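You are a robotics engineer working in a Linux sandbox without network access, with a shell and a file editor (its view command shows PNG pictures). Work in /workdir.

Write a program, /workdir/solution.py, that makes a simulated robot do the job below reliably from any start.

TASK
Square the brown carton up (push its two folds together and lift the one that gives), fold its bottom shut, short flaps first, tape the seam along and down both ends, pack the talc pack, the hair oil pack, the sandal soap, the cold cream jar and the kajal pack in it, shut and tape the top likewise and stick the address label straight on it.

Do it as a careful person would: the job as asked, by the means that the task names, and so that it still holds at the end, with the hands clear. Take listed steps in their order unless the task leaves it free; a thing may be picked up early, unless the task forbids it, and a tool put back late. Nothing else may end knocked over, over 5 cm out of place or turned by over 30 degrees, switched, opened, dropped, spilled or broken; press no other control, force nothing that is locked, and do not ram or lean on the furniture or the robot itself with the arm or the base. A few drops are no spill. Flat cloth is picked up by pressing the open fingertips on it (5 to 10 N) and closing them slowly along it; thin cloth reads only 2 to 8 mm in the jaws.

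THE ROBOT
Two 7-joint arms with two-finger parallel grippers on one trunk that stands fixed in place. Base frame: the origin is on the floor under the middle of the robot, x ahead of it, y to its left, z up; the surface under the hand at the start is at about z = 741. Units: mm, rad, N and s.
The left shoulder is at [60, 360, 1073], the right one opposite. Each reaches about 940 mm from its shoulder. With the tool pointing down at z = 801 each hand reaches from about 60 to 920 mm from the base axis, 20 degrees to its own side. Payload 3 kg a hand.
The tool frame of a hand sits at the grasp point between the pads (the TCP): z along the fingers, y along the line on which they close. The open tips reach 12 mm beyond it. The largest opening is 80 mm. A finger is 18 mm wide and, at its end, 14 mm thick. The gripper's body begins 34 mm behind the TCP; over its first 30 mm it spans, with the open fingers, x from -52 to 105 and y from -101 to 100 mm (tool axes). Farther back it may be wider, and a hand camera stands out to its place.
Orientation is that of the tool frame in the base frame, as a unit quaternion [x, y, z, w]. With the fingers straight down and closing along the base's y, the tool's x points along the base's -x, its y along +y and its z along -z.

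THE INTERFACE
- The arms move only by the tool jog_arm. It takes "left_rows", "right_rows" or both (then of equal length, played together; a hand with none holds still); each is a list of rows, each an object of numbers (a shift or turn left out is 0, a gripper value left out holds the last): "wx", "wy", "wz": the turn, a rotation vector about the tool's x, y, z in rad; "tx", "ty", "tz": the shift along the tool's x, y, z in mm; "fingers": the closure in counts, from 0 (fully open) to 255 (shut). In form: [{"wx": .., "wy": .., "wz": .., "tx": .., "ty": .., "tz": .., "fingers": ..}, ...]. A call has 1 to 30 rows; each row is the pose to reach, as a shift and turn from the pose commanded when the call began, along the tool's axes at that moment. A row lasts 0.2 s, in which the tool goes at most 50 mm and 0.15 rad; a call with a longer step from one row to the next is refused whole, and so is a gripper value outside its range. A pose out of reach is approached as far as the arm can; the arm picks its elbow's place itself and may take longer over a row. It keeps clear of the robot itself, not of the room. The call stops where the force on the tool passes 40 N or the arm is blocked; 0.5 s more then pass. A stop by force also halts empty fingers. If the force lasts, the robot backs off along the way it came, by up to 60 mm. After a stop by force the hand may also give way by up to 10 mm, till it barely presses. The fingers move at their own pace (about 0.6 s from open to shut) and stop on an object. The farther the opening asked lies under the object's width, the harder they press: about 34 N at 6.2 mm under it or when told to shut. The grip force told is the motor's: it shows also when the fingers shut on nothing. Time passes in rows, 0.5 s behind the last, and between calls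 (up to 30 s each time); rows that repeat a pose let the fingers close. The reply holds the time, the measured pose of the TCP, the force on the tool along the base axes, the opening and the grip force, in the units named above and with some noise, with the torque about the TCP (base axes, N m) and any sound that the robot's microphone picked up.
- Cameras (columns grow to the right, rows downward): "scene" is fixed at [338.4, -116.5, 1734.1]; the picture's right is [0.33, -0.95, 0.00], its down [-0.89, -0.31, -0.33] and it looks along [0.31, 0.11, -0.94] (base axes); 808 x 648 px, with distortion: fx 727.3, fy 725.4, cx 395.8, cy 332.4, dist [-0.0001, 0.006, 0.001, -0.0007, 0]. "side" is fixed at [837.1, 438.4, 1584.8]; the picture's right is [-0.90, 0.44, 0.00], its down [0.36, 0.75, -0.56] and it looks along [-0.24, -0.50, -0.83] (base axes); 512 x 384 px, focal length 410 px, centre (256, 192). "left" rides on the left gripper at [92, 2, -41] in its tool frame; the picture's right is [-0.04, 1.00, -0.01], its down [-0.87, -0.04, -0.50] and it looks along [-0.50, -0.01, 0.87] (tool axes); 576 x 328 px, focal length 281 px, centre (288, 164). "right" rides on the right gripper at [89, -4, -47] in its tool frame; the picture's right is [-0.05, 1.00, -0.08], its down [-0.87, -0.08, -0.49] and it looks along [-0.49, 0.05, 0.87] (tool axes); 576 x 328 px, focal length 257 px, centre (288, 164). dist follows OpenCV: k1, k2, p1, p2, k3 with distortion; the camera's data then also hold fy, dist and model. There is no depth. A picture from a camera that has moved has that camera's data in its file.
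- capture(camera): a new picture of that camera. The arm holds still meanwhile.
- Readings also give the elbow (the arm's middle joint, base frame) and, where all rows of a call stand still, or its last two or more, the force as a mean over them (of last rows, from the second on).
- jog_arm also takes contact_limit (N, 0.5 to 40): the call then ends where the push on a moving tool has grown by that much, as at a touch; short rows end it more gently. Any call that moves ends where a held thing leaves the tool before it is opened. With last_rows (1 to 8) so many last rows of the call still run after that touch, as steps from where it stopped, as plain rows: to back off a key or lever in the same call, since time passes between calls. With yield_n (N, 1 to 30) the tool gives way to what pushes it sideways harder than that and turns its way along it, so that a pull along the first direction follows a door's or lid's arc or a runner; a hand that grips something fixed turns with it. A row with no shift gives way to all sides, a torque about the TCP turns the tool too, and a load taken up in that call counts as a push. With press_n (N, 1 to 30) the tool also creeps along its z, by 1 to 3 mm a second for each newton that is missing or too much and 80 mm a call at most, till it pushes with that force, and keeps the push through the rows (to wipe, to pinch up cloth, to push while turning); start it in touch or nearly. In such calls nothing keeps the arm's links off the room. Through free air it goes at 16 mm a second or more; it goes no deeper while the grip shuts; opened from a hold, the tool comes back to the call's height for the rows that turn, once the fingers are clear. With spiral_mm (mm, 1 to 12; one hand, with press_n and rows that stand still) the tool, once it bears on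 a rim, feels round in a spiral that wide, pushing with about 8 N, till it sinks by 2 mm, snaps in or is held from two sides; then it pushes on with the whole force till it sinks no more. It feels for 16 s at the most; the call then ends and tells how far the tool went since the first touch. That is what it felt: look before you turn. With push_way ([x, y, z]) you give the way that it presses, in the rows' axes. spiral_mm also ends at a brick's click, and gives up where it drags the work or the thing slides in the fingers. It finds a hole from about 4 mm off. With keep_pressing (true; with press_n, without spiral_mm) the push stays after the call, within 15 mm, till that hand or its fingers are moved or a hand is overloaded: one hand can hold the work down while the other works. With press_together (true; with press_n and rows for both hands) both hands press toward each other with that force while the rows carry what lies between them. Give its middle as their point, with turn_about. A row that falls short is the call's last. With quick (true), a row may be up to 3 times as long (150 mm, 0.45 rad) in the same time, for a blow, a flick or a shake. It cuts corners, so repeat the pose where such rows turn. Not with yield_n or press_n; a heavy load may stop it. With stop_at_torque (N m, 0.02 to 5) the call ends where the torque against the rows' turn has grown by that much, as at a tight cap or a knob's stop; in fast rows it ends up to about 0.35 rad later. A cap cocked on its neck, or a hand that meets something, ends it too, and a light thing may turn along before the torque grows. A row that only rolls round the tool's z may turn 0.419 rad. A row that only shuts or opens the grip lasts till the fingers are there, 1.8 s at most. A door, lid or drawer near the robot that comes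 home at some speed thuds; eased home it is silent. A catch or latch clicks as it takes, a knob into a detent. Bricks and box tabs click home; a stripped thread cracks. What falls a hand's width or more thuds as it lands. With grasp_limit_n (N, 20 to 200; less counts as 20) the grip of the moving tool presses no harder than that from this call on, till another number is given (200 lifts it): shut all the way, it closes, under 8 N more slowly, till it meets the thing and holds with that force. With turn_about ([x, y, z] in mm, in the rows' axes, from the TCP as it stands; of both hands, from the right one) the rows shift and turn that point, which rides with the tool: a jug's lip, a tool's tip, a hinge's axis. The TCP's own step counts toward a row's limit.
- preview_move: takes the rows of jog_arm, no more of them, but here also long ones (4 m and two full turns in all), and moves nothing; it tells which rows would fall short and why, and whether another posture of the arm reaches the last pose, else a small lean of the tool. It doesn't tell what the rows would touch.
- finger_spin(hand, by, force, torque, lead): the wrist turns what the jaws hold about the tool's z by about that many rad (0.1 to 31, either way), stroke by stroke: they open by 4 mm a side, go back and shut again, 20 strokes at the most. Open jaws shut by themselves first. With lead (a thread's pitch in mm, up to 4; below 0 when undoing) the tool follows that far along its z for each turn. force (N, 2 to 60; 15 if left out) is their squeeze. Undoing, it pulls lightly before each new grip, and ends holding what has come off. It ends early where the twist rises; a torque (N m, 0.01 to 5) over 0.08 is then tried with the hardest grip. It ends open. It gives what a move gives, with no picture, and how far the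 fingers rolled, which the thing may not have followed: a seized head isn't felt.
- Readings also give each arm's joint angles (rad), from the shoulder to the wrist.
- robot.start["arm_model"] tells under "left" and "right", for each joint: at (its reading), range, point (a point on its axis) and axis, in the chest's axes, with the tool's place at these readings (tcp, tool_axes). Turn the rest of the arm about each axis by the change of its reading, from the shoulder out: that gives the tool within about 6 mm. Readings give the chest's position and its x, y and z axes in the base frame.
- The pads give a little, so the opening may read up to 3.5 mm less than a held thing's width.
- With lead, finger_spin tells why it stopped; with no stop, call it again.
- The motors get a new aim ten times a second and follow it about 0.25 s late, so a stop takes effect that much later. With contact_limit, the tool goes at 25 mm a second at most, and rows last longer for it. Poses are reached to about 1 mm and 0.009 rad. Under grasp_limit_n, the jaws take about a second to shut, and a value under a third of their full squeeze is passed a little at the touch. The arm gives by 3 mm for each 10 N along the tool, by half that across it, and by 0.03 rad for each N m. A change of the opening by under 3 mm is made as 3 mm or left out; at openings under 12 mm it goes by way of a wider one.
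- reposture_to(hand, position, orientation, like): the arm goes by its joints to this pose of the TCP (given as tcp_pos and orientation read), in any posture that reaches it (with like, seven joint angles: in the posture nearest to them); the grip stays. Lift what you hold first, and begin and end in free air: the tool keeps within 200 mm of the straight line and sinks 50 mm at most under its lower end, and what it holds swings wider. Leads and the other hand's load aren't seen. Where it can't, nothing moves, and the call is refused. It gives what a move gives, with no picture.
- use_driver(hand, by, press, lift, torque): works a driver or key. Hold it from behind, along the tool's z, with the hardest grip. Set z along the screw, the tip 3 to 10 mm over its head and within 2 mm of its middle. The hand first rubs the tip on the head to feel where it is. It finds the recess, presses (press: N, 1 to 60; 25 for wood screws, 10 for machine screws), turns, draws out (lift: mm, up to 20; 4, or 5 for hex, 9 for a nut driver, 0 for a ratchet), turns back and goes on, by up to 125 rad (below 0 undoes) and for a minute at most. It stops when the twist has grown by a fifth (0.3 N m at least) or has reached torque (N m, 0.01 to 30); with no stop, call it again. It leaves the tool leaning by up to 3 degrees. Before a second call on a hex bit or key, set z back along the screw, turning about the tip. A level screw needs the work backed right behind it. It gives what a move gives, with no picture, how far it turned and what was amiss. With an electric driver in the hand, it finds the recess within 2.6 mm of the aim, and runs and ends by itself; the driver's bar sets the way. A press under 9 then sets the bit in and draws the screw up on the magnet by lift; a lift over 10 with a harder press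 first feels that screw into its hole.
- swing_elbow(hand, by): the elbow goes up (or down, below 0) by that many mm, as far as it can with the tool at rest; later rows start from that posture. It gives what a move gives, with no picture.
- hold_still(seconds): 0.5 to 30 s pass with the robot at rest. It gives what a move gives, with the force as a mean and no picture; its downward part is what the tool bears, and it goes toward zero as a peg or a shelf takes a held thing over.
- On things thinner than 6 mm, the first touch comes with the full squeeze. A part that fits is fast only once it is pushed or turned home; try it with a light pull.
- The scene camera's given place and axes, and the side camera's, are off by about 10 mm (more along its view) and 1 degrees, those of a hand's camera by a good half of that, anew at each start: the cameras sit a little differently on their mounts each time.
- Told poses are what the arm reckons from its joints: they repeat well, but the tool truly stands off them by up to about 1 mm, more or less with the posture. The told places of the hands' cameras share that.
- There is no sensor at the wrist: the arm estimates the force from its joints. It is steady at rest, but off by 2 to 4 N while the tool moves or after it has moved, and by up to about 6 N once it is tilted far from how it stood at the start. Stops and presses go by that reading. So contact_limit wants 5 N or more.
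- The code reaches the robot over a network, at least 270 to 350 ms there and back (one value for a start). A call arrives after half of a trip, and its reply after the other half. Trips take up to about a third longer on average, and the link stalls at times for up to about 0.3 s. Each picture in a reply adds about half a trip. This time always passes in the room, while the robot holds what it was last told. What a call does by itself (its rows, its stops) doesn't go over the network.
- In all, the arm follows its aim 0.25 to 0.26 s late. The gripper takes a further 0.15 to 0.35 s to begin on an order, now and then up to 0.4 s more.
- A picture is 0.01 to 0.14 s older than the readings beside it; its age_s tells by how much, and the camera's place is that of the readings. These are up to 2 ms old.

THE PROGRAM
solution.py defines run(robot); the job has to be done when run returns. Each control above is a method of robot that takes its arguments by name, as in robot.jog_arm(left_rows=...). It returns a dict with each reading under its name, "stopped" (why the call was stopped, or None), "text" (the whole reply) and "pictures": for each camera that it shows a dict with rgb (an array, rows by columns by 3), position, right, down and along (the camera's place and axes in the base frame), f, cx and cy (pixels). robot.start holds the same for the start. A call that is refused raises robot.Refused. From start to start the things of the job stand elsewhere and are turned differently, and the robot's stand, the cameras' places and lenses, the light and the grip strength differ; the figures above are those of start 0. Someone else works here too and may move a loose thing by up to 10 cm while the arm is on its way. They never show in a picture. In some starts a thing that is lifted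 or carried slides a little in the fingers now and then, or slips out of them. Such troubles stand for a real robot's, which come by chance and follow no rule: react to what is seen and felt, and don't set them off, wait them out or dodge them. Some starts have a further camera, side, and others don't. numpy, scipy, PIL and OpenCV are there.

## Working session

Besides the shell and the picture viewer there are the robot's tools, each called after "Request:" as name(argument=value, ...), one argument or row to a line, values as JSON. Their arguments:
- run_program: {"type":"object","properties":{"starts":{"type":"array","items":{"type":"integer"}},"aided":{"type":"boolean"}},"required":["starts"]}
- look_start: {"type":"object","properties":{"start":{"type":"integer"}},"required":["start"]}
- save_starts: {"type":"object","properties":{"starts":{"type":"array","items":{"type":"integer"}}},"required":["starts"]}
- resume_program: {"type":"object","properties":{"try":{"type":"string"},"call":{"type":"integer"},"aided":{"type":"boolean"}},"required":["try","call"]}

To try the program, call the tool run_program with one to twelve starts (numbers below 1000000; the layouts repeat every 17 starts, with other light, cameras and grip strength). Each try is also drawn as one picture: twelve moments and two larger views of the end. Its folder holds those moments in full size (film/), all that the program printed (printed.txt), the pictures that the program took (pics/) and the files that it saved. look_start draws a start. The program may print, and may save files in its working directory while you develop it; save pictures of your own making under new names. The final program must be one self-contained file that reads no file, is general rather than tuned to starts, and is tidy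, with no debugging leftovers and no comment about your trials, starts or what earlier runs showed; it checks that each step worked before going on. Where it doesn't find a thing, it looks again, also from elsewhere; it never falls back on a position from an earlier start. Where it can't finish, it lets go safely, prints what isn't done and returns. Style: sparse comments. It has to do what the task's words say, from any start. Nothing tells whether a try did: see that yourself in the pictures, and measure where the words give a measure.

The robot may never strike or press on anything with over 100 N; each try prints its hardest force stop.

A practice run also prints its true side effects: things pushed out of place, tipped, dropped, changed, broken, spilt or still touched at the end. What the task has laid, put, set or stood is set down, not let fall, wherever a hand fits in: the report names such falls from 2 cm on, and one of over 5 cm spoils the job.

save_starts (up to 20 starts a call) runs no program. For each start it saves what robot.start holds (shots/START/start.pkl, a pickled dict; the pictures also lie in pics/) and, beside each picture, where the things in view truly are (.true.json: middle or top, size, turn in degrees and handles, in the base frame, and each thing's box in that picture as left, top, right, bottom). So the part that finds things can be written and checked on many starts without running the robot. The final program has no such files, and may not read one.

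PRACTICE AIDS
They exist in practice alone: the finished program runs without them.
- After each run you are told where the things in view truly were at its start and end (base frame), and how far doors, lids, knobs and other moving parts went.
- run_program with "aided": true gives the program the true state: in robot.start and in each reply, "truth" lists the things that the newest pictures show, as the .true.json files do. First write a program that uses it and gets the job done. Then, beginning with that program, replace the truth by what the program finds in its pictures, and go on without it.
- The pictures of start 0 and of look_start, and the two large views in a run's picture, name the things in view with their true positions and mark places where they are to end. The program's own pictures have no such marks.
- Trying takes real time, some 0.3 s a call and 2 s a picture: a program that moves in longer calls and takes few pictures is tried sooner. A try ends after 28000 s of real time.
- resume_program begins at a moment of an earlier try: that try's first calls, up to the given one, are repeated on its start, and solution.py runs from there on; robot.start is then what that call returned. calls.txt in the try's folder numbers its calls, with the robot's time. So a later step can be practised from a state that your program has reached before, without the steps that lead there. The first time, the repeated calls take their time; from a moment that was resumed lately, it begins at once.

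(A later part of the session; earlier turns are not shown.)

View /workdir/runs/104_start414/film.png

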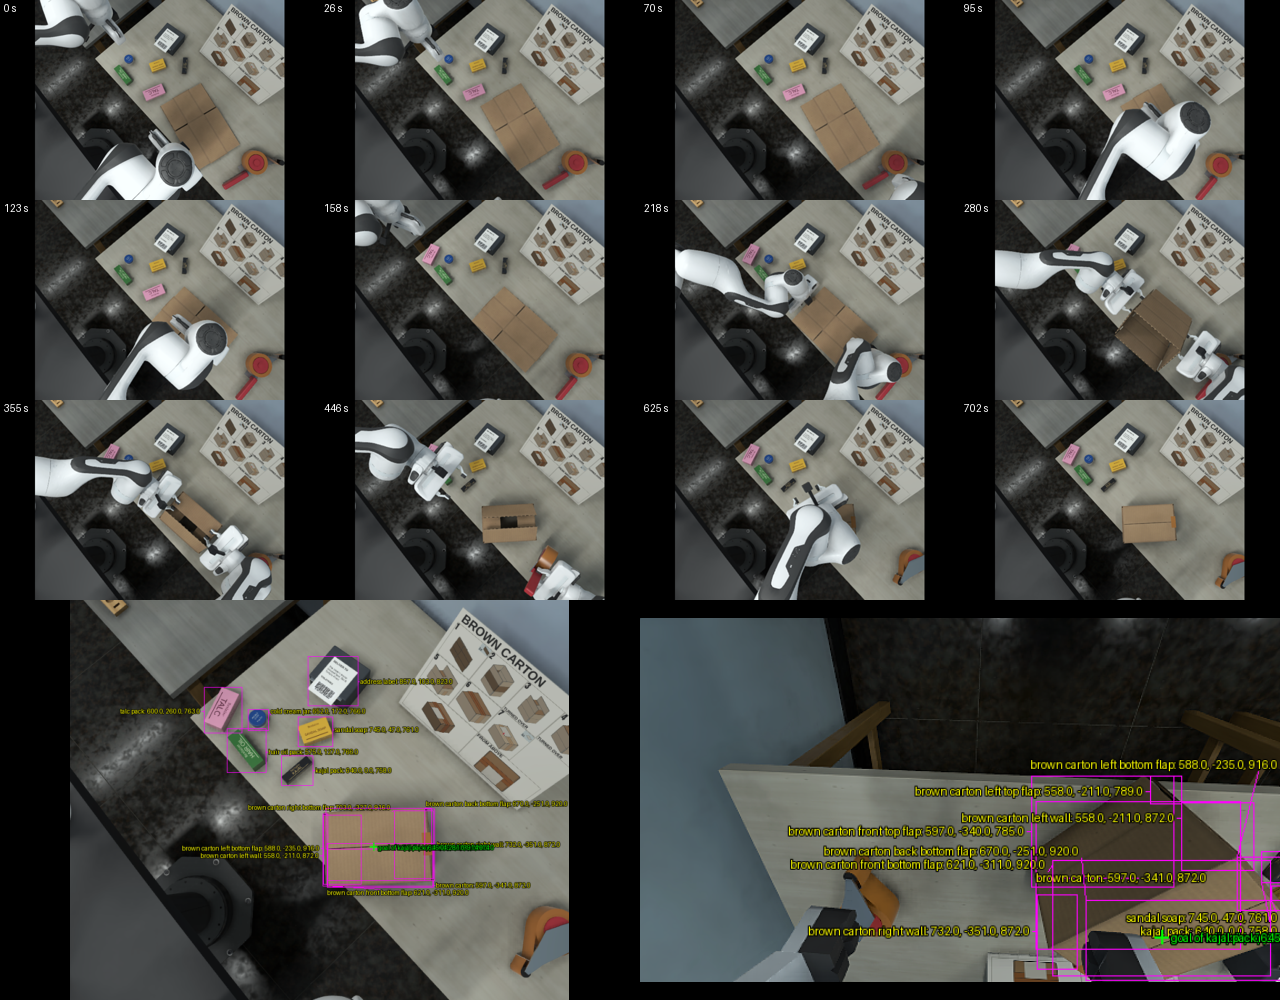

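View /workdir/runs/104_start407/film.png

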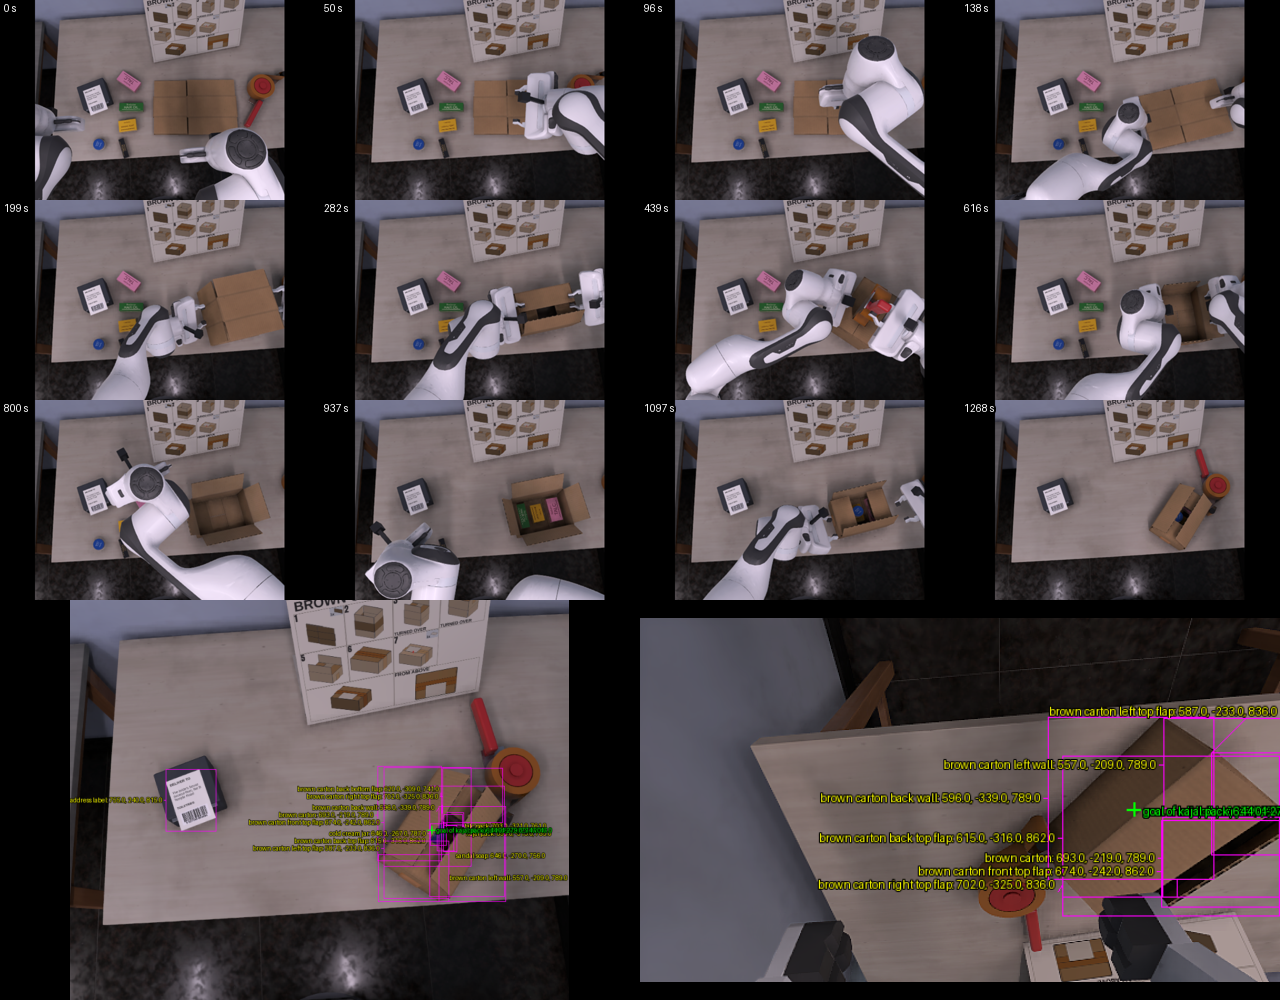

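```bash
cd /workdir && cat src/f_tape.py src/b_arms.py
```

```text
# ---------------------------------------------------------------- the tape gun
# Its frame lies in the middle of the handle, x toward the head, z up as it lies.

HANDLE_Z = 29.0
ROLLER = pose((234, -32, 0))
NOSE = np.vstack([drum(234, -32, 12, (-25, 25)), (236, -39, -HANDLE_Z)])
TAPING_GRIP = pose((53, 0, 0), rot(EY, 9) @ DOWN)
SLIDING_GRIPS = [pose((x, 0, 0), rot(EX, roll) @ rot(EY, -lean) @ DOWN) for roll in (0, -13, 13) for x, lean in ((53, 6), (20, 22))]
STRIP = 18  # The tape is heard to rip once for each 19 mm.


def gun_blocks(G):
    parts = (((7, 0), (132, 26, 44)), ((133, 26), (110, 110, 60)), ((210, -20), (76, 54, 58)))
    return [Block(G @ pose((*at, -HANDLE_Z)), size) for at, size in parts]


def rearing(G):
    """Stands the gun up with its nose on the table; lifted level, it would pivot between the fingers."""
    reared, way = G @ pose((-60, 0, 0), rot(EY, 50) @ rot(EX, 70) @ TAPING_GRIP[:3, :3]), []
    for s in np.linspace(0, 1, 14):
        T = shifted(blend(G @ TAPING_GRIP, reared, s), 200 * s * (2 - s) * EY)
        lowest = apply(T @ inv(TAPING_GRIP), NOSE)[:, 2].min()
        way.append(shifted(T, (G[2, 3] - HANDLE_Z - lowest + 3 + 8 * s * s) * EZ))
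    return way


def rolling(K, y, z, angle, longer=0):
    """The hand that has the roller there over the seam, with the gun that steep."""
    x = -cos(angle) * EY - sin(angle) * EZ
    return K @ pose((0, y, z) - longer * x, np.column_stack([x, np.cross(-EX, x), -EX])) @ inv(ROLLER) @ TAPING_GRIP


class Gun:
    def __init__(self, arms, eyes):
        self.arms, self.eyes = arms, eyes
        self.G = self.home = self.roller = None
        self.laid = 0

    def take(self, grip, then):
        arms, G = self.arms, self.G
        arms.bring("right", [G @ grip, then], 50)
        arms.go({"right": shifted(G @ grip, 45 * EZ)})
        arms.go({"right": G @ grip}, step=5, contact_limit=12)
        arms.take("right", 22, 200)

    def lay(self, grip, goal):
        self.arms.set_down("right", goal @ grip, 33)
        self.G, self.eyes.fixed["gun"] = goal, gun_blocks(goal)

    def shift(self, goal):
        for _ in range(3):
            self.G = self.eyes.gun(self.G)
            if close(self.G, goal, 12, 0.08):
                return
            grip = next((g for g in SLIDING_GRIPS if self.arms.reaches("right", [self.G @ g, goal @ g])), SLIDING_GRIPS[0])
            self.take(grip, goal @ grip)
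            self.arms.go({"right": [shifted(G @ grip, 18 * EZ) for G in (self.G, goal)]}, step=12, turn=0.06)
            self.lay(grip, goal)
        raise Failed("the tape gun doesn't stay where it is laid")

    def tape(self, K):
        """K lies on the carton's top. The left hand holds the flaps down astride the seam, and later the carton beside it."""
        arms, self.G = self.arms, self.eyes.gun(self.G)
        self.take(TAPING_GRIP, rearing(self.G)[-1])
        park, up = self.G, rearing(self.G)
        aloft = pose((*up[-1][:2, 3], K[2, 3] + 230), rolling(K, 0, 0, 70)[:3, :3])
        astride = K @ pose((0, 60, 0), rot(EX, 48) @ aim(-EY, -EZ)) @ pose((-9, 0, -12))
        beside = K @ pose((64, 22, 0), rot(EZ, -90) @ rot(EX, 48) @ aim(-EY, -EZ) @ rot(EX, -20)) @ pose((-9, 14, -12))
        arms.go({"right": up + [aloft]}, step=20, turn=0.06)
        arms.bring("left", [astride, beside], 80)
        arms.go({"left": shifted(astride, 75 * EZ)})
        self.hold_down(astride)
        stroke = [rolling(K, *p) for p in ((-140, 45, 120), (-140, -45, 145), (-END, 12, 100), (END, 12, 65), (126, -42, 14))]
        arms.bring("right", stroke, step=25, turn=0.08)
        arms.go({"right": stroke[:2]}, step=20, turn=0.08)
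        try:
            self.lay_strip(K, astride, beside)
        finally:
            if "right" in arms.taken:
                y, z, angle = self.roller
                arms.go({"right": [rolling(K, 1.2 * y, z, angle), rolling(K, 1.2 * y, 70, 80)][int(abs(y) < END - 5):]}, step=12, turn=0.08)
                arms.bring("right", [aloft] + up[::-4], step=25, turn=0.08)
                arms.go({"left": shifted(arms.cmd["left"], 80 * EZ)}, step=15)
                arms.go({"right": [shifted(T, 13 * EZ) for T in up[::-1]]}, step=20, turn=0.08)
                self.lay(TAPING_GRIP, park)

    def hold_down(self, touch):
        arms = self.arms
        free = arms.force("left")[2]
        for depth in range(8, 24, 3):
            arms.go({"left": shifted(touch, -depth * EZ)}, step=6)
            if arms.force("left")[2] - free > 21:
                break

    def lay_strip(self, K, astride, beside):
        """Up the far end, along the seam and down the near end; then the gun tips onto its blade.
        It points at what it presses, since a push across it pries the fingers open."""
        arms, before, longer = self.arms, self.laid, 0
        lightest = 3.5 if before else -1.0

        def roll(*places):
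            arms.heard, self.roller = [], places[-1]
            arms.go({"right": [rolling(K, *p, longer) for p in places]}, step=7, turn=0.06)
            self.laid += arms.heard.count("rip")

        def stick(place, stations, first, depth, ends=()):
            """Rolls from station to station, pressing deeper wherever no tape is heard to come off."""
            deepest = 12
            for k, station in enumerate(stations, first):
                enough = min(self.laid, k) + 1
                for trial in np.arange(depth, deepest):
                    roll(place(station, trial))
                    if k < before:
                        self.laid = before
                    if self.laid >= enough:
                        depth, deepest = trial, min(trial + 6, 12)
                        break
                print(f" {station:.0f}:{trial:.0f}:{self.laid}", end="")  # DEBUG
                if self.laid < k:
                    raise Failed("the tape doesn't come off the gun")
            if self.laid == k:  # Two rips may sound as one.
                roll(*[place(s, depth + 2) for s in (*ends, station)])
            self.laid = max(k + 1, before)
            return depth

        def top(y, depth):
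            return y, 12 - depth, np.interp(y, (-105, 0, 100), (100, 90, 70))

        seam = np.linspace(-105, 105, 12)
        depth = stick(lambda z, d: (d - 126, z, 145), (-45, -28, -11), 0, 1.5 if before else -8, (-49,))
        roll((depth - 129, -5, 145))
        longer = max(-depth, 0)
        roll((-125, 8, 130), (-120, 13, 115), (-END, 14, 100))
        depth = stick(top, seam[:4], 3, lightest)
        arms.go({"left": [shifted(T, 25 * EZ) for T in (astride, beside)]}, step=20, opening=(80, 0))
        self.hold_down(beside)
        stick(top, seam[4:], 7, depth)
        roll((END, 14, 58), (125, 11, 44), (131, 2, 28), (131, -11, 14))
        depth = stick(lambda z, d: (126 - d, z, 14), (-11, -27, -42), 15, lightest, (-47,))
        for angle in range(34, 70, 5):
            roll((126 - depth, -42, angle))
            if "snap" in arms.heard:
                break
        print(" cut", angle)  # DEBUG


# ---------------------------------------------------------------- arms

class Arms:
    """Moves the tools through poses of the base frame and keeps track of what is commanded."""

    def __init__(self, robot):
        self.robot = robot
        self.last = robot.start
        self.cmd = {h: self.measured(h) for h in HANDS}
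        chest = pose(self.last["chest position"], np.array(self.last["chest axes"]).T)
        self.chain = {h: Chain(self.last["arm_model"][h], chest) for h in HANDS}
        self.high = TABLE + 310
        self.heard, self.taken = [], {}

    def measured(self, hand):
        return pose(self.last[hand + "_tcp_pos"], Rotation.from_quat(self.last[hand + "_orientation"]).as_matrix())

    def force(self, hand):
        return np.array(self.last[hand + "_force"], float)

    def width(self, hand):
        return self.last[hand + "_grip_width"]

    def joints(self, hand):
        return np.array(self.last[hand + "_joint angles"], float)

    def call(self, control, **args):
        reply = getattr(self.robot, control)(**args)
        self.last = {**self.last, **reply}
        for sounds in re.findall(r"heard: (.*)", reply["text"]):
            self.heard += re.findall(r"\w+", sounds)
        for hand in [h for h in self.taken if self.width(h) < 8 or "left the tool" in reply["text"] and h + "_rows" in args]:
            del self.taken[hand]
            self.resync(hand)
            raise Failed(f"what the {hand} hand held has slipped out")
        return reply

    def rows(self, hand, poses, openings):
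        rows = []
        for T, opening in zip(poses, openings):
            D = inv(self.cmd[hand]) @ T
            row = dict(zip(("tx", "ty", "tz", "wx", "wy", "wz"), map(float, np.r_[D[:3, 3], rotvec(D[:3, :3])])))
            if opening is not None:
                row["fingers"] = int(round(255 * (1 - np.clip(opening, 0, 80) / 80)))
            rows.append(row)
        return rows

    def move(self, ways, step=45.0, turn=0.14, opening=None, **options):
        """ways: a pose or a list of poses for each hand, or a list of such with one pose each.
        opening: one for all, or one for each pose. Returns why the move was stopped, or None."""
        if isinstance(ways, list):
            ways = {h: [w[h] for w in ways] for h in ways[0]}
        ways = {h: [w] if isinstance(w, np.ndarray) else list(w) for h, w in ways.items()}
        legs = max(map(len, ways.values()))
        ways = {h: [self.cmd[h]] + w + w[-1:] * (legs - len(w)) for h, w in ways.items()}
        dense, openings = {h: [] for h in ways}, []
        for k in range(legs):
            spans = [gap(w[k], w[k + 1]) for w in ways.values()]
            n = max(1, int(np.ceil(max(max(d / step, a / turn) for d, a in spans) - 1e-6)))
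            openings += [opening[k] if np.ndim(opening) else opening] * n
            for h, w in ways.items():
                dense[h] += [blend(w[k], w[k + 1], (i + 1) / n) for i in range(n)]
        k = 0
        while k < len(openings):
            part = {h: d[k:k + 30] for h, d in dense.items()}
            reply = self.call("jog_arm", **{h + "_rows": self.rows(h, d, openings[k:]) for h, d in part.items()}, **options)
            why = reply["stopped"] or ("out of reach" if "out of reach" in reply["text"] else None)
            for h, d in part.items():
                self.cmd[h] = d[-1]
                if why or "press_n" in options:
                    self.resync(h)
            row = re.search(r"stopped in row (\d+)", reply["text"])
            if why and "left the tool" not in reply["text"]:
                return why
            k += int(row.group(1)) if row else 30
        return None

    def resync(self, hand):
        self.cmd[hand] = self.measured(hand)

    def grip(self, hand, opening, **options):
        self.taken.pop(hand, None)
        self.move({hand: self.cmd[hand]}, opening=opening, **options)

    def take(self, hand, width, force):
        self.grip(hand, 0, grasp_limit_n=force)
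        if abs(self.width(hand) + 1 - width) > 6:
            self.grip(hand, width + 16)
            raise Failed(f"the {hand} hand has missed its hold")
        self.taken[hand] = self.cmd[hand]

    def set_down(self, hand, goal, play=16):
        self.go({hand: shifted(goal, 16 * EZ)}, step=22, turn=0.08)
        self.move({hand: shifted(goal, -EZ)}, step=4, contact_limit=8)
        self.grip(hand, self.width(hand) + play)
        self.go({hand: shifted(goal, 70 * EZ)}, step=22)

    def let_go(self):
        """Backs both hands off, and sets what they hold down where it was taken."""
        for hand in HANDS:
            self.resync(hand)
            if self.width(hand) < 8:
                self.grip(hand, 30)
            if hand not in self.taken and self.cmd[hand][2, 3] < self.high - 50:
                self.move({hand: self.cmd[hand] @ pose((0, 0, -50))}, step=10)
        for hand in sorted(HANDS, key=self.taken.__contains__):
            if hand in self.taken:
                self.bring(hand, [self.taken[hand]], step=22, turn=0.08)
                self.set_down(hand, self.taken[hand])
            self.rest(hand)

    def go(self, ways, **options):
        why = self.move(ways, **options)
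        if why:
            raise Failed("a move was stopped: " + why)

    def reposture(self, hand, goal, q, depth=0):
        try:
            reply = self.call("reposture_to", hand=hand, position=goal[:3, 3].tolist(), like=q.tolist(),
                              orientation=Rotation.from_matrix(goal[:3, :3]).as_quat().tolist())
        except self.robot.Refused as refusal:
            if depth > 2:
                raise Failed(f"the {hand} arm finds no way: {refusal}")
            chain, half = self.chain[hand], (self.joints(hand) + q) / 2
            middle = pose((self.cmd[hand][:3, 3] + goal[:3, 3]) / 2 + 40 * EZ, chain.forward(half)[0][:3, :3])
            half = chain.solve(middle, half, 40)[0]
            self.reposture(hand, chain.forward(half)[0], half, depth + 1)
            return self.reposture(hand, goal, q, depth + 1)
        self.cmd[hand] = goal
        if reply["stopped"]:
            self.resync(hand)
            raise Failed("a move was stopped: " + reply["stopped"])

    def above(self, hand, T):
        inward = unit((self.chain[hand].shoulder - T[:3, 3]) * (1, 1, 0))
        rise = max(self.high - T[2, 3], 0.0)
        return shifted(T, rise * (EZ + 0.12 * inward))

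    def room(self, hand, way):
        return self.chain[hand].posture([self.above(hand, way[0])] + way, self.joints(hand))[1]

    def reaches(self, hand, way, room=0.05):
        return self.room(hand, way) > room

    def bring(self, hand, way, opening=None, **options):
        """Takes the hand over everything to above the way's start, in a posture that can follow the way."""
        chain, goal = self.chain[hand], self.above(hand, way[0])
        if self.cmd[hand][2, 3] < self.high - 1:
            why = self.move({hand: self.above(hand, self.cmd[hand])}, **options)
            if why and (why != "out of reach" or self.cmd[hand][2, 3] < self.high - 200):
                raise Failed("a move was stopped: " + why)
        room = chain.follow(self.joints(hand), [goal] + way)[1]
        if gap(self.cmd[hand], goal)[1] > 2.6:
            room = -1.0
        q, best = chain.posture([goal] + way, self.joints(hand)) if room < 0.3 else (None, room)
        if max(room, best) < 0:
            raise Failed(f"the {hand} hand can't reach {way[0][:3, 3].round()}")
        if room < 0 or room < best - 0.1:
            self.reposture(hand, goal, q)
        why = self.move({hand: goal}, opening=opening, **options)
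        if why == "out of reach":
            self.reposture(hand, goal, chain.posture([goal] + way, self.joints(hand))[0])
            why = self.move({hand: goal}, opening=opening, **options)
        if why:
            raise Failed("a move was stopped: " + why)

    def bring_both(self, ways, opening):
        for hand in HANDS:
            self.bring(hand, [w[hand] for w in ways], opening)
        self.go(ways[0], step=35)

    def rest(self, hand):
        side = 1 if hand == "left" else -1
        place = pose((430, side * 520, self.high + 20), DOWN)
        if gap(self.cmd[hand], place)[0] > 20:
            self.bring(hand, [place])
```

```bash
cd /workdir && grep -l "left the tool" runs/*/log.txt | tr '\n' ' '; echo; for r in runs/08[1-9]*/ runs/09[01]*/; do [ -f $r/log.txt ] && grep -H "Trying" $r/log.txt | cut -c6-150; done | head -40; for s in 407 414 417; do echo == $s; ls runs/104_start$s/pics | grep png | tail -n +28 | sed 's/.png//;s/_right/r/;s/_left/l/' | tr '\n' ' '; done; sed -n 205,275p runs/104_start414/calls.txt | awk '{printf "%s:%s:%s ", $1,$2,substr($4,1,3)}'; echo;  sed -n 520,554p runs/104_start407/calls.txt | awk '{printf "%s:%s:%s ", $1,$2,substr($4,1,3)}'; cat res.sh lg.sh exp/full.py
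```

```text
runs/081_start39/log.txt runs/084_start174/log.txt runs/088_start176/log.txt runs/090_start191/log.txt runs/090_start195/log.txt runs/090_start198/log.txt runs/091_start191/log.txt runs/091_start193/log.txt runs/091_start198/log.txt 
082_start113//log.txt:Trying to pack the kajal pack: no hand gets at the kajal pack.
082_start113//log.txt:Trying to pack the kajal pack: no hand gets at the kajal pack.
082_start113//log.txt:Trying to pack the kajal pack: no hand gets at the kajal pack.
082_start113//log.txt:Trying to pack the kajal pack: no hand gets at the kajal pack.
082_start13//log.txt:Trying to press the label down: the left hand can't reach [ 657. -248.  846.].
082_start13//log.txt:Trying to press the label down: the left hand can't reach [ 657. -248.  846.].
082_start13//log.txt:Trying to press the label down: the left hand can't reach [ 657. -248.  846.].
082_start13//log.txt:Trying to press the label down: the left hand can't reach [ 657. -248.  846.].
082_start39//log.txt:Trying to press the label down: the left hand can't reach [ 647. -223.  845.].
082_start39//log.txt:Trying to press the label down: the left hand can't reach [ 647. -223.  845.].
082_start39//log.txt:Trying to press the label down: the left hand can't reach [ 647. -222.  845.].
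082_start39//log.txt:Trying to press the label down: the left hand can't reach [ 647. -223.  845.].
084_start170//log.txt:Trying to tape the bottom: the tape doesn't hold the flaps.
084_start170//log.txt:Trying to tape the bottom: a move was stopped: stopped in row 4 (left hand): the force on the tool passed its limit at 48 N
084_start170//log.txt:Trying to tape the bottom: the tape doesn't hold the flaps.
084_start170//log.txt:Trying to tape the bottom: the tape doesn't hold the flaps.
084_start171//log.txt:Trying to tape the bottom: the tape doesn't hold the flaps.
084_start171//log.txt:Trying to tape the bottom: the tape doesn't hold the flaps.
084_start171//log.txt:Trying to turn the carton over: the left hand can't reach [ 722. -259.  934.].
084_start171//log.txt:Trying to turn the carton over: the left hand can't reach [ 722. -259.  934.].
084_start171//log.txt:Trying to turn the carton over: the left hand can't reach [ 722. -259.  934.].
084_start171//log.txt:Trying to turn the carton over: the left hand can't reach [ 722. -259.  934.].
084_start172//log.txt:Trying to tape the bottom: the tape doesn't hold the flaps.
084_start172//log.txt:Trying to tape the bottom: the tape doesn't hold the flaps.
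084_start172//log.txt:Trying to tape the bottom: a move was stopped: stopped in row 12 (right hand): the arm was blocked; the commanded pose is n
084_start172//log.txt:Trying to tape the bottom: a move was stopped: stopped in row 2 (right hand): the arm was blocked (hand on something outsid
084_start173//log.txt:Trying to pack the hair oil pack: the left hand has missed its hold.
084_start174//log.txt:Trying to tape the bottom: a move was stopped: stopped in row 3 (right hand): the force on the tool passed its limit at 40 
084_start174//log.txt:Trying to pack the talc pack: what the right hand held has slipped out.
084_start176//log.txt:Trying to tape the bottom: the tape doesn't hold the flaps.
084_start176//log.txt:Trying to tape the bottom: the tape doesn't hold the flaps.
084_start176//log.txt:Trying to tape the bottom: a move was stopped: stopped in row 6 (left hand): the force on the tool passed its limit at 48 N
084_start176//log.txt:Trying to tape the bottom: the tape doesn't hold the flaps.
084_start184//log.txt:Trying to square the carton up: no hand gets at the talc pack.
084_start184//log.txt:Trying to square the carton up: no hand gets at the talc pack.
084_start184//log.txt:Trying to square the carton up: no hand gets at the talc pack.
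084_start184//log.txt:Trying to square the carton up: no hand gets at the talc pack.
086_start171//log.txt:Trying to square the carton up: the goods can't be moved off the place for the carton.
086_start172//log.txt:Trying to tape the bottom: a move was stopped: stopped in row 16 (right hand): the arm was blocked (hand on something outsi
086_start172//log.txt:Trying to tape the bottom: the tape gun isn't seen.
== 407
177l 180r 183r 262l 265r 278l 281r 300l 303r 316l 319r 331l 334r 344l 348r 353l 368l 384r 396l 398r 402r 407r 416r 425r 435r 454r 463r 473r 481r 490r 499r 507r 518r 529l 533r 564l 567r 577l 580r 582r 604r 607r 610r == 414
197l 200r 211l 214r 216r 257r 261l 264l 268l 270l 272l 276r 278r 281r 285r 287r 289r 292r 296l 299l 303l 305l 307l 311r 313r 316r 320r 322r 324r 327r 331l 334l 337l 340l 342l 346r 348r 351r 354r 357r 359r == 417
181l 185r 216l 219r 230l 233r 235r 249r 261r 264l 266r 268r 353l 356r 369l 372r 390l 393r 406l 409r 420l 424r 434l 437r 441r 452l 454r 458r 464l 470l 476r 484r 494r 503r 524l 540r 550r 559r 567r 579l 594r 604l 606r 610r 614r 623r 631r 643r 653l 657r 688l 691r 702l 705r 707r 781l 784r 796l 799r 802l 810r 823r 842r 855r 205:484.5:jog 206:490.9:jog 207:492.9:jog 208:494.4:jog 209:495.9:jog 210:498.8:rep 211:499.9:jog 212:503.4:rep 213:504.4:jog 214:506.5:jog 215:506.9:cap 216:509.4:jog 217:513.9:rep 218:515.1:jog 219:515.5:cap 220:518.7:rep 221:519.8:jog 222:520.1:cap 223:525.6:rep 224:526.7:jog 225:527.0:cap 226:529.9:jog 227:530.3:cap 228:534.4:jog 229:534.8:cap 230:538.7:jog 231:543.5:rep 232:544.6:jog 233:545.0:cap 234:547.8:jog 235:548.1:cap 236:551.6:rep 237:552.6:jog 238:553.0:cap 239:558.6:rep 240:559.7:jog 241:560.1:cap 242:562.6:jog 243:563.0:cap 244:566.7:jog 245:567.1:cap 246:569.2:jog 247:572.0:jog 248:572.4:cap 249:574.8:jog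 250:579.4:rep 251:580.5:jog 252:580.9:cap 253:583.0:rep 254:584.2:jog 255:584.7:cap 256:590.2:rep 257:591.4:jog 258:591.8:cap 259:594.8:jog 260:595.2:cap 261:599.2:jog 262:599.6:cap 263:603.5:jog 264:608.0:rep 265:609.0:jog 266:609.5:cap 267:613.0:jog 268:613.4:cap 269:617.6:rep 270:618.7:jog 271:619.2:cap 272:624.7:rep 273:625.8:jog 274:626.2:cap 275:628.7:jog 
520:1193.4:jog 521:1193.8:cap 522:1195.7:jog 523:1197.1:jog 524:1197.4:cap 525:1200.9:jog 526:1201.2:cap 527:1203.0:jog 528:1205.2:jog 529:1207.8:jog 530:1209.7:jog 531:1216.5:jog 532:1220.8:jog 533:1223.7:rep 534:1224.7:jog 535:1226.8:jog 536:1230.5:jog 537:1231.5:jog 538:1232.5:jog 539:1234.7:jog 540:1236.5:jog 541:1238.0:jog 542:1240.3:jog 543:1243.3:rep 544:1244.3:jog 545:1249.0:jog 546:1251.0:jog 547:1251.3:cap 548:1254.3:jog 549:1257.3:jog 550:1257.6:cap 551:1261.5:jog 552:1264.5:jog 553:1264.8:cap 554:1268.0:jog #!/bin/bash
# res.sh run step [last] [tail]: writes the stub that resumes there
printf "import sys; sys.path.insert(0,'/workdir')\nfrom dev import *\ndef run(robot): quiet_run(robot,${4:-1},state='/workdir/runs/$1/state%02d.pkl',last=${3:-99})\n" $2 > solution.py
grep -m1 "== $2 " runs/$1/log.txt
#!/bin/bash
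# lg.sh run from-step to-step [lines]
sed -n "/== $2 /,/== $3 /p" runs/$1/log.txt | grep -v "^    [a-z~^ ]\|^Trace\|^dev\.\|^ERR\|File \"\|: touch$" | sed 's/STOP stopped in row/row/; s/the force on the tool passed its limit at//; s/(the readings are from.*//; s/; the commanded pose.*//; s/red tape gun/gun/; s/  */ /g' | cut -c1-${W:-190} | head -n ${4:-30}
import sys; sys.path.insert(0,'/workdir')
from dev import *
def run(robot): quiet_run(robot,1)
```

```bash
cd /workdir && cat src/h_eyes.py src/d_shapes.py
```

```text
# ---------------------------------------------------------------- seeing

SIZES = {TALC: (105, 52, 30), OIL: (108, 36, 36), SOAP: (78, 50, 27), JAR: (50, 50, 34), KAJAL: (85, 24, 20)}
FEEDER_TOP = 75.0
SURVEY = {"left": ((660, 230, 0, 38), (660, -10, -10, 38), (690, 300, -90, 55), (640, -60, -70, 55), (600, 150, 180, 0)),
          "right": ((660, -620, 0, 38), (660, -300, 0, 38), (660, -20, 5, 38), (640, -150, 80, 55), (690, -450, 90, 55),
                    (620, -520, 180, 0))}


def pack_shape(length, width, height):
    return [cuboid(length / 2, width / 2, (0, height))]


def lid_shape(_, width, height):
    return [drum(0, 0, width / 2, (0.68 * height, height))]


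def label_shape(wider):
    return [cuboid(57 + wider, 38 + wider, (0,))]


def gun_shape(wider):
    return [cuboid((-60 - wider, 68 + wider), 11 + wider, (16.5, 41.5)), drum(130, 26, 36 + wider, (53.5,))]


def flat_shape(wider):
    boards = ((124, -182, 38, 9), (120, 30, 182, 5), (124, -32, 182, 0), (120, -182, -30, 3), (46, -185, 0, 7), (46, -9, 185, 2))
    return [cuboid(x + wider, (right - wider, left + wider), (z, z + 4)) for x, right, left, z in boards]


def lying_shape(angle):
    lean = np.array([EX, EY, (0, -cos(angle), sin(angle))])
    return [np.vstack([cuboid(124, END - 7, SIDE), cuboid(120, END, SIDE - 7)]) @ lean + SIDE * sin(angle) * EZ]


def standing_shape(top, shear, *flaps):
    """The flaps' angles go round from the one at +x, a long one."""
    parts = [np.vstack([cuboid(SIDE, END - 5, (0, top - 2)), cuboid(SIDE - 5, END, (4, top - 6))])]
    for k, angle in enumerate(flaps):
        half, width, crease = (END, SIDE, top - 6) if k % 2 else (SIDE, END, top - 2)
        parts.append(apply(flat_pose(0, 0, crease, 90 * k) @ pose((half - 2, 0, 0), rot(EY, -angle)), cuboid(2, width - 7, (0, FLAP))))
    return [part + part[:, :1] * sin(shear) * EY for part in parts]


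def corners(block):
    return apply(block.T, pack_shape(*block.size)[0])


def place_of(T):
    return (*T[:3, 3], heading(T[:, 0]))


def peaks(image, count):
    tops = np.argwhere(image == ndimage.maximum_filter(image, 15))
    return sorted(map(tuple, tops), key=image.__getitem__, reverse=True)[:count]


class Eyes:
    """Finds things with the hands' cameras and keeps where they are."""

    def __init__(self, arms):
        self.arms, self.table = arms, TABLE
        self.goods, self.fixed = {}, {}
        self.offset, self.tone = dict.fromkeys(HANDS, np.eye(4)), dict.fromkeys(HANDS, 0.0)
        self.colours = {hand: dict(COLOURS) for hand in HANDS}
        self.rim = self.top = None

    def snap(self, hand):
        arms = self.arms
        view = View(arms.call("capture", camera=hand)["pictures"][hand], hand)
        view.T, view.log, view.colours = view.T @ self.offset[hand], view.log - self.tone[hand], self.colours[hand]
        fingers = [apply(arms.measured(hand), finger(side, arms.width(hand))) for side in (1, -1)]
        view.clear = view.cover(fingers, 14) == 0
        return view

    def look(self, hand, target, distance, R=DOWN):
        """A picture from above and that far off, with the hand tilted from R about its y."""
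        arms = self.arms
        ahead = unit(np.cross(R[:, 1], EZ))
        side = np.sign(ahead @ R @ (-0.5, 0, 0.87))
        shoulder = arms.chain[hand].shoulder[:2]
        out = (target - side * distance * ahead)[:2] - shoulder
        T = pose((*(shoulder + out * min(1, 660 / np.linalg.norm(out))), arms.high + 30), aim(-EZ, -ahead))
        for _ in range(4):
            x, y, z = apply(inv(T), target) - (90, 0, -44)
            T = T @ pose(R=rot(EY, deg(np.arctan2(x, z)) + 30) @ rot(EX, -0.2 * deg(np.arctan2(y, z))))
        arms.bring(hand, [T], 80)
        return self.snap(hand)

    def overview(self, hand, x, y, yaw, lean):
        self.arms.bring(hand, [flat_pose(x, y, self.arms.high, yaw) @ pose(R=rot(EY, -lean) @ aim(-EZ, EX))], 80)
        return self.snap(hand)

    def look_round(self, aside=0):
        views = []
        self.arms.rest("right")
        for hand, stops in SURVEY.items():
            views += [self.overview(hand, x - aside / 2, y + aside, yaw, lean) for x, y, yaw, lean in stops]
            self.arms.rest(hand)
        return views

    def grid(self, height):
        return np.stack(np.meshgrid(np.arange(430, 1000, 4), np.arange(-960, 540, 4), self.table + height, indexing="ij"), -1)[:, :, 0]

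    def adjust(self, views):
        """Calibrates the cameras' places and colours, and finds the table's top."""
        offset = calibrate(views)
        for hand in HANDS:
            own = [view for view in views if view.hand == hand]
            colours = np.vstack([sample(view.log, view.project(self.grid(0)[40:115, 45:315])).reshape(-1, 3) for view in own])
            colours = colours[colours.max(1) > np.nanmedian(colours[:, 1]) - 0.6]
            warmth = colours[:, 0] - colours[:, 2]
            tone = np.median(colours[abs(warmth - np.percentile(warmth, 35)) < 0.08], 0)
            self.offset[hand], self.tone[hand] = self.offset[hand] @ offset[hand], self.tone[hand] + tone
            for view in own:
                view.T, view.log = view.T @ offset[hand], view.log - tone
        patches = ndimage.label(ndimage.binary_opening(Fit(views, "table", None).plan(self.grid(0)) > 0.5, iterations=3))[0]
        top = np.isin(patches, patches[45:115, 75:310]) & (patches > 0)
        self.rim = cv2.convexHull(self.grid(0)[top][:, :2].astype(np.float32))
        self.top = cv2.fillConvexPoly(np.zeros(top.shape), cv2.convexHull(np.argwhere(top)[:, ::-1]), 1)

    def on_table(self, points, margin=12):
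        return all(cv2.pointPolygonTest(self.rim, (float(p[0]), float(p[1])), True) > margin for p in points)

    def others(self, name):
        blocks = {**{n: [b] for n, b in self.goods.items()}, **self.fixed}
        return [corners(b) for n in blocks if n != name for b in blocks[n]]

    def spots(self, fit, height, radius, count=3):
        grid = self.grid(height)
        plan = fit.plan(grid) * ndimage.binary_erosion(self.top, iterations=5)
        stands_out = ndimage.gaussian_filter(plan, radius / 4) - 0.5 * ndimage.gaussian_filter(plan, radius / 2)
        return [grid[spot][:2] for spot in peaks(stands_out, count)]

    def accept(self, what, fits, least):
        numbers, quality = max(fits, key=lambda fit: fit[1])
        if quality < least:
            raise Unseen(f"the {what} isn't seen")
        return flat_pose(*numbers[:4]), numbers[4:]

    def find_label(self, views, near=None):
        """The label on its feeder; without near, also the table's height, from the feeder's."""
        fit, grid = Fit(views, "label", label_shape), self.grid(FEEDER_TOP)
        plan, nearby = fit.plan(grid, 0.6), lattice((-100, 100), (-100, 100), (0, 0), 4)
        matches, yaws = [], range(-40, 41, 5)
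        for yaw in yaws:
            x, y, _ = (nearby @ rot(EZ, yaw)).T
            label = (abs(x) < 55) & (abs(y) < 36)
            frame = (abs(x - 26) < 54) & (abs(y) < 54) & ((x > 59) | (abs(y) > 40))
            matches.append(cv2.filter2D(np.log(plan + 0.1), -1, (label / label.sum() - frame / frame.sum()).reshape(51, 51).T))
        matches = np.array(matches) * self.top
        guesses = [np.array([*grid[spot], yaws[matches[:, spot[0], spot[1]].argmax()], 0.4]) for spot in peaks(matches.max(0), 4)]
        spread = np.array([10, 10, 8 * (near is None), 8, 0.7])
        L = self.accept("address label", [fit.refine(guess, guess, spread) for guess in guesses], 0.5)[0]
        self.table = L[2, 3] - FEEDER_TOP
        self.fixed["feeder"] = [Block(L @ pose((26, 0, -FEEDER_TOP)), (118, 120, FEEDER_TOP)),
                                Block(L @ pose((0, 0, -FEEDER_TOP)), (118, 80, FEEDER_TOP + 2))]
        return L

    def find_gun(self, views):
        fit = Fit(views, "red", gun_shape, self.others("gun"))
        fits = [fit.best([(*(hub - rot(EZ, yaw)[:2, :2] @ (130, 26)), self.table, yaw, 0) for yaw in range(0, 360, 4)], (6, 6, 0, 3, 0.7))
                for hub in self.spots(fit, 53, 25)]
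        G = self.accept("tape gun", fits, 0.6)[0] @ pose((0, 0, HANDLE_Z))
        self.fixed["gun"] = gun_blocks(G)
        return G

    def find_flat(self, views):
        fit = Fit(views, "card", flat_shape, self.others("carton"))
        guesses = [(*spot, self.table, yaw, 0) for spot in self.spots(fit, 8, 90) for yaw in range(-60, 61, 10)]
        F = self.accept("flat carton", [fit.best(guesses, (20, 20, 0, 6, 0.7))], 0.5)[0]
        self.fixed["carton"] = [Block(F, (252, 374, 14))]
        return F

    def find_good(self, name, views, near=None):
        """Near where it was and as large, or else anywhere on the table, lying on either long face."""
        fit, boxy = Fit(views, name, pack_shape if name != JAR else lid_shape, self.others(name)), name != JAR
        length, width, height = SIZES[name]
        if near:
            fits = [fit.best([(*place_of(near.T), *near.size)], (10, 10, 0, 12 * boxy, boxy, 1, 0.5))]
        else:
            fits = [fit.best([(*spot, self.table, yaw, *size) for yaw in range(0, 1 + 160 * boxy, 20)],
                             (8, 8, 0, 12 * boxy, *(0.06 * np.multiply(size, (boxy, 1, 1)))))
                    for spot in self.spots(fit, 0.7 * height, width / 2.5)
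                    for size in [(length, width, height), (length, height, width)][:1 + (name in (TALC, SOAP))]]
        T, size = self.accept(name, fits, 0.55)
        self.goods[name] = Block(T, size if boxy else size[[1, 1, 2]])
        return self.goods[name]

    def survey(self, aside):
        views = self.look_round(aside)
        self.adjust(views)
        self.goods.clear()
        self.fixed.clear()
        found = self.find_label(views), self.find_gun(views)
        for name in GOODS:
            self.find_good(name, views)
        F = self.find_flat(views)
        for hand in HANDS:
            card = apply(F, lattice((-100, 100), (-160, 160), (9, 9)))[None]
            logs = np.hstack([sample(view.log, view.project(card)) for view in views if view.hand == hand])
            self.colours[hand]["card"] = colour_of(np.nanmedian(logs[0], 0))
        return (*found, F)

    def insist(self, find, views):
        try:
            return find(views)
        except Unseen:
            return find(self.look_round())

    def good(self, name, hand):
        try:
            return self.find_good(name, [self.snap(hand)], self.goods[name])
        except Unseen:
            views = [self.look(hand, self.goods[name].T[:3, 3], 150, rot(EZ, yaw) @ DOWN) for yaw in (-35, 35)]
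            return self.insist(lambda views: self.find_good(name, views), views)

    def flat(self, near):
        return self.insist(self.find_flat, [self.look("right", near[:3, 3], 70)])

    def gun(self, near):
        return self.insist(self.find_gun, [self.look("right", apply(near, (60, 10, 0)), 50)])

    def label(self, near):
        x, y = near[:2, 3]
        return self.insist(lambda views: self.find_label(views, near), [self.overview("left", x - 150, y, heading(near[:, 0]), 45)])

    def carton(self, views, near, shape, measures, spread, hidden=()):
        """The carton's frame and measures; it is looked for within a hand's width of near."""
        fit = Fit(views, "card", shape, self.others("carton") + list(hidden))
        fits = [fit.best([(*place_of(near), *measures)], (15, 15, 0, 6, *spread))]
        if fits[0][1] < 0.7:
            tries = product((-80, -40, 0, 40, 80), (-80, -40, 0, 40, 80), range(-60, 61, 20))
            fits.append(fit.best([(*place_of(near @ flat_pose(x, y, 0, yaw)), *measures) for x, y, yaw in tries], (15, 15, 0, 6, *spread), 4))
        return self.accept("carton", fits, 0.5)


# ---------------------------------------------------------------- shapes

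def cuboid(xs, ys, zs):
    return np.array(list(product(*[v if np.ndim(v) else (-v, v) for v in (xs, ys, zs)])), float)


def drum(x, y, radius, zs):
    return np.array([(x + radius * cos(a), y + radius * sin(a), z) for a in range(0, 360, 15) for z in zs])


def lattice(xs, ys, zs, pitch=13.0):
    axes = [np.linspace(a, b, int(np.ceil(abs(b - a) / pitch)) + 1) for a, b in (xs, ys, zs)]
    return np.stack(np.meshgrid(*axes), -1).reshape(-1, 3)


HAND = np.vstack([lattice((-18, 18), (-101, 101), (-34, -100), 19), lattice((80, 105), (-14, 14), (-41, -80), 28),
                  lattice((-52, -30), (-21, 21), (-40, -82), 22), lattice((-45, 45), (-88, 45), (-105, -260), 45)])
FINGER = np.array([(x, y, z) for x in (-9, 0, 9) for y, z in ((0, 12), (14, 12), (18, -2), (22, -16), (26, -30))], float)
WRIST = lattice((-55, 55), (-55, 55), (-60, 0), 37)


def finger(side, opening):
    return (FINGER + opening / 2 * EY) * (1, side, 1)


def outline(chain, T, opening, sides=(1, -1)):
    """Points on a hand and its wrist."""
    return np.vstack([apply(T, np.vstack([HAND] + [finger(s, opening) for s in sides])), chain.wrist(T) + WRIST])


class Block:
    """Something on the table: a frame under its middle, x along its length, and its size."""

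    def __init__(self, T, size):
        self.T, self.size = T, np.array(size, float)

    def distance(self, points):
        p = np.abs(apply(inv(self.T), points)) - self.size * (0.5, 0.5, 1)
        return np.linalg.norm(np.maximum(p, 0), axis=-1) + np.minimum(p.max(-1), 0)

    def grown(self, by):
        return Block(self.T, self.size + (2 * by, 2 * by, 0))

    def footprint(self):
        x, y = self.size[:2] / 2
        return apply(self.T, lattice((-x, x), (-y, y), (0, 0)))


def clearance(points, blocks):
    return min((b.distance(points).min() for b in blocks), default=np.inf)
```

```bash
cd /workdir && sed -n 180,216p runs/104_start414/calls.txt | awk '{printf "%s:%s:%s ", $1,$2,substr($4,1,3)}'; echo; sed -n 496,522p runs/104_start407/calls.txt | awk '{printf "%s:%s:%s ", $1,$2,substr($4,1,3)}'; echo; cat dev.py | sed -n 1,200p | cut -c1-200 | grep -n "" | sed -n 1,140p | cut -d: -f2- | grep -A28 "^def quiet_run\|^def restored\|^def pics_before\|^def prepared" | head -90; for r in 081_start39 090_start195 090_start198 091_start191 091_start193 091_start198; do echo "## $r"; awk '/^== /{s=$0} /left the tool/{print s; print substr($0,1,230)}' runs/$r/log.txt; done
```

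```text
180:436.4:jog 181:438.4:jog 182:445.5:jog 183:449.8:jog 184:454.0:rep 185:455.1:jog 186:456.4:jog 187:460.1:jog 188:461.2:jog 189:462.3:jog 190:463.4:jog 191:466.5:jog 192:469.4:jog 193:470.5:jog 194:471.6:jog 195:472.7:jog 196:473.8:jog 197:474.9:jog 198:475.9:jog 199:477.0:jog 200:478.1:jog 201:479.2:jog 202:480.7:jog 203:481.9:jog 204:483.3:jog 205:484.5:jog 206:490.9:jog 207:492.9:jog 208:494.4:jog 209:495.9:jog 210:498.8:rep 211:499.9:jog 212:503.4:rep 213:504.4:jog 214:506.5:jog 215:506.9:cap 216:509.4:jog 
496:1128.3:jog 497:1130.5:jog 498:1134.3:jog 499:1136.6:jog 500:1143.4:jog 501:1147.7:jog 502:1150.0:jog 503:1152.8:jog 504:1157.6:jog 505:1161.3:jog 506:1163.4:jog 507:1165.9:jog 508:1166.2:cap 509:1168.5:jog 510:1170.2:jog 511:1170.6:cap 512:1172.3:jog 513:1174.5:jog 514:1177.2:jog 515:1179.0:jog 516:1181.6:jog 517:1187.4:jog 518:1190.2:jog 519:1192.2:jog 520:1193.4:jog 521:1193.8:cap 522:1195.7:jog 
## 081_start39
== 5 tape the bottom [133] 331s real 249
  [158] 387.3 jog_arm  R [ 682.7 -656.3  871.9] F[ 0.5 -1.6 -0.7] w0.0 STOP stopped in row 5 (right hand): the held thing left the tool; the commanded pose is now the measured one
## 090_start195
== 13 pack the cold cream jar [376] 887s real 814
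  [404] 945.5 jog_arm  R [651.2 192.1 900. ] F[ 1.1  0.6 -2.6] w35.9 STOP stopped in row 6 (right hand): the held thing left the tool; the commanded pose is now the measured one
## 090_start198
== 5 tape the bottom [237] 526s real 546
  [248] 551.3 jog_arm  R [ 652.1 -551.6  848.8] F[-0.9  0.4  0.4] w0.0 STOP stopped in row 13 (right hand): the held thing left the tool; the commanded pose is now the measured one
## 091_start191
== 10 pack the talc pack [301] 689s real 621
  [320] 734.7 jog_arm  L [829.9 133.  817.7] F[ 0.3 -2.3  0.3] w44.7 STOP stopped in row 4 (left hand): the held thing left the tool; the commanded pose is now the measured one
== 14 pack the kajal pack [456] 1035s real 848
  [465] 1053.9 jog_arm  R [ 569.3   69.2 1051.7] F[-0.6  0.8 -1.3] w16.2 STOP heard: thud | stopped in row 14 (right hand): the held thing left the tool; the commanded pose is now the measured one
## 091_start193
== 13 pack the cold cream jar [395] 880s real 739
  [404] 897.8 jog_arm  R [ 627.7  150.  1062.4] F[-1.8 -0.1 -0.8] w35.9 STOP heard: thud | stopped in row 13 (right hand): the held thing left the tool; the commanded pose is now the measured one
## 091_start198
== 14 pack the kajal pack [447] 1005s real 807
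  [468] 1054.2 jog_arm  L [737.   54.  791.6] F[0.6 1.5 1. ] w12.6 STOP stopped in row 13 (left hand): the held thing left the tool; the commanded pose is now the measured one
```

```bash
cd /workdir && grep -n "^def \|^class " dev.py | tr '\n' ' '; sed -n '/^def quiet_run/,$p' dev.py | cut -c1-220; cat runs/102_start309/solution.py | cut -c1-200
```

```text
6:def extra(r): 8:class Log: 62:def load(png): 65:def save(name, rgb): cv2.imwrite(name, np.ascontiguousarray(rgb[..., ::-1])) 66:def planimg(v, F, x0, x1, y0, y1, s=3, g=20): 75:def mount(robot, A, h): 77:def campose(Tc, at, d, up, dist): 81:class Fake: 84:def truth0(i): 91:def postures(C, poses, n=60, seed=0): 101:def repo(A,h,poses): 109:def repo(A,h,poses,zmin=1090,n=40): 116:def goto_q(A,h,q1,T1,depth=0): 129:def true_box(robot): 148:def say(robot,A,*w): 152:class TrueEyes: 180:def rooms(make, hands=HANDS, Ws=((635,-280,748),(680,-280,730)), w=8): 188:def hand_views(run): return [load(f) for f in sorted(glob.glob(run+'/pics/*.png')) if f[:-4].split('_')[-1] in HANDS] 189:def overlay(v, fit, numbers, z=3, like=None, half=None, base=None): 197:def unfinger(run,V,opening=80): 202:def prepared(run): 205:def sees(v,p): return np.isfinite(sample(v.log,v.project(np.array([[p]],float)))).all() 207:def debug_run(robot, state=None, first=None, last=99, prep=None, retry=True): 250:class Tee: 254:def quiet_run(robot,tail=4,**k): 261:def restored(run,k): 266:def pics_before(run,E,n,count=2): def quiet_run(robot,tail=4,**k):
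    import sys,traceback
    out=sys.stdout; sys.stdout=T=Tee()
    try: debug_run(robot,**k)
    except Exception as e: traceback.print_exc(file=T,limit=-3); print('ERR',repr(e))
    finally: T.flush(); sys.stdout=out
    L=T.L.splitlines(); print(*[l[:110] for l in L[:-tail] if l.startswith(('Trying','Letting','Not done'))][:6],*[l[:200] for l in L[-tail:]],sep='\n')
def restored(run,k):
    _,n,D=pickle.load(open(f'{run}/state{k:02}.pkl','rb')); E=Eyes(None)
    for a in 'colours offset tone rim top table'.split(): setattr(E,a,D.get(('eyes',a),E.colours))
    E.goods={n:Block(*b) for n,b in D['eyes','goods'].items()}; E.fixed={n:[Block(*b) for b in l] for n,l in D['eyes','fixed'].items()}
    return E,D,n
def pics_before(run,E,n,count=2):
    calls=[int(l.split()[0]) for l in open(run+'/calls.txt') if 'capture' in l]; fs=sorted([f for f in glob.glob(run+'/pics/*.png') if '/000_' not in f],key=lambda f:int(f.split('/')[-1].split('_')[0]))
    fs=[f for f,c in zip(fs,calls[-len(fs):]) if c<=n][-count:]; V=[load(f) for f in fs]
    for v in V: v.T=v.T@E.offset[v.hand]; v.log=v.log-E.tone[v.hand]; v.colours=E.colours[v.hand]
    return V
import sys; sys.path.insert(0,'/workdir')
from dev import *
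def run(robot):
    robot=Log(robot,2); J=Job(robot); A=J.arms; A.high=747+315; C=J.carton
    go=A.go
    def show(w): B,a,fl=true_box(robot); print(w,A.force('left'),A.force('right'),B[:3,3],round(heading(B[:,0]),1),round(a,1),*[fl.get(k) for k in ('lb','rb','fb','bb')]); return B
    def fine(ways,**k):
        if np.ndim(k.get('opening')) and robot.n<7:
            for i in (4,7,10,13): go(ways[max(i-4,0):i],**{**k,'opening':80}); show(7*i-14)
            go(ways[13:],**{**k,'opening':80}); show(105); raise SystemExit
        go(ways,**k); np.ndim(k.get('opening')) and len(ways)>4 and show('')
    A.go=fine; A.call('capture',camera='scene')
    B=show(''); C.K=flat_pose(*B[:2,3],747,heading(B[:,0])-90+3); C.shut()
```

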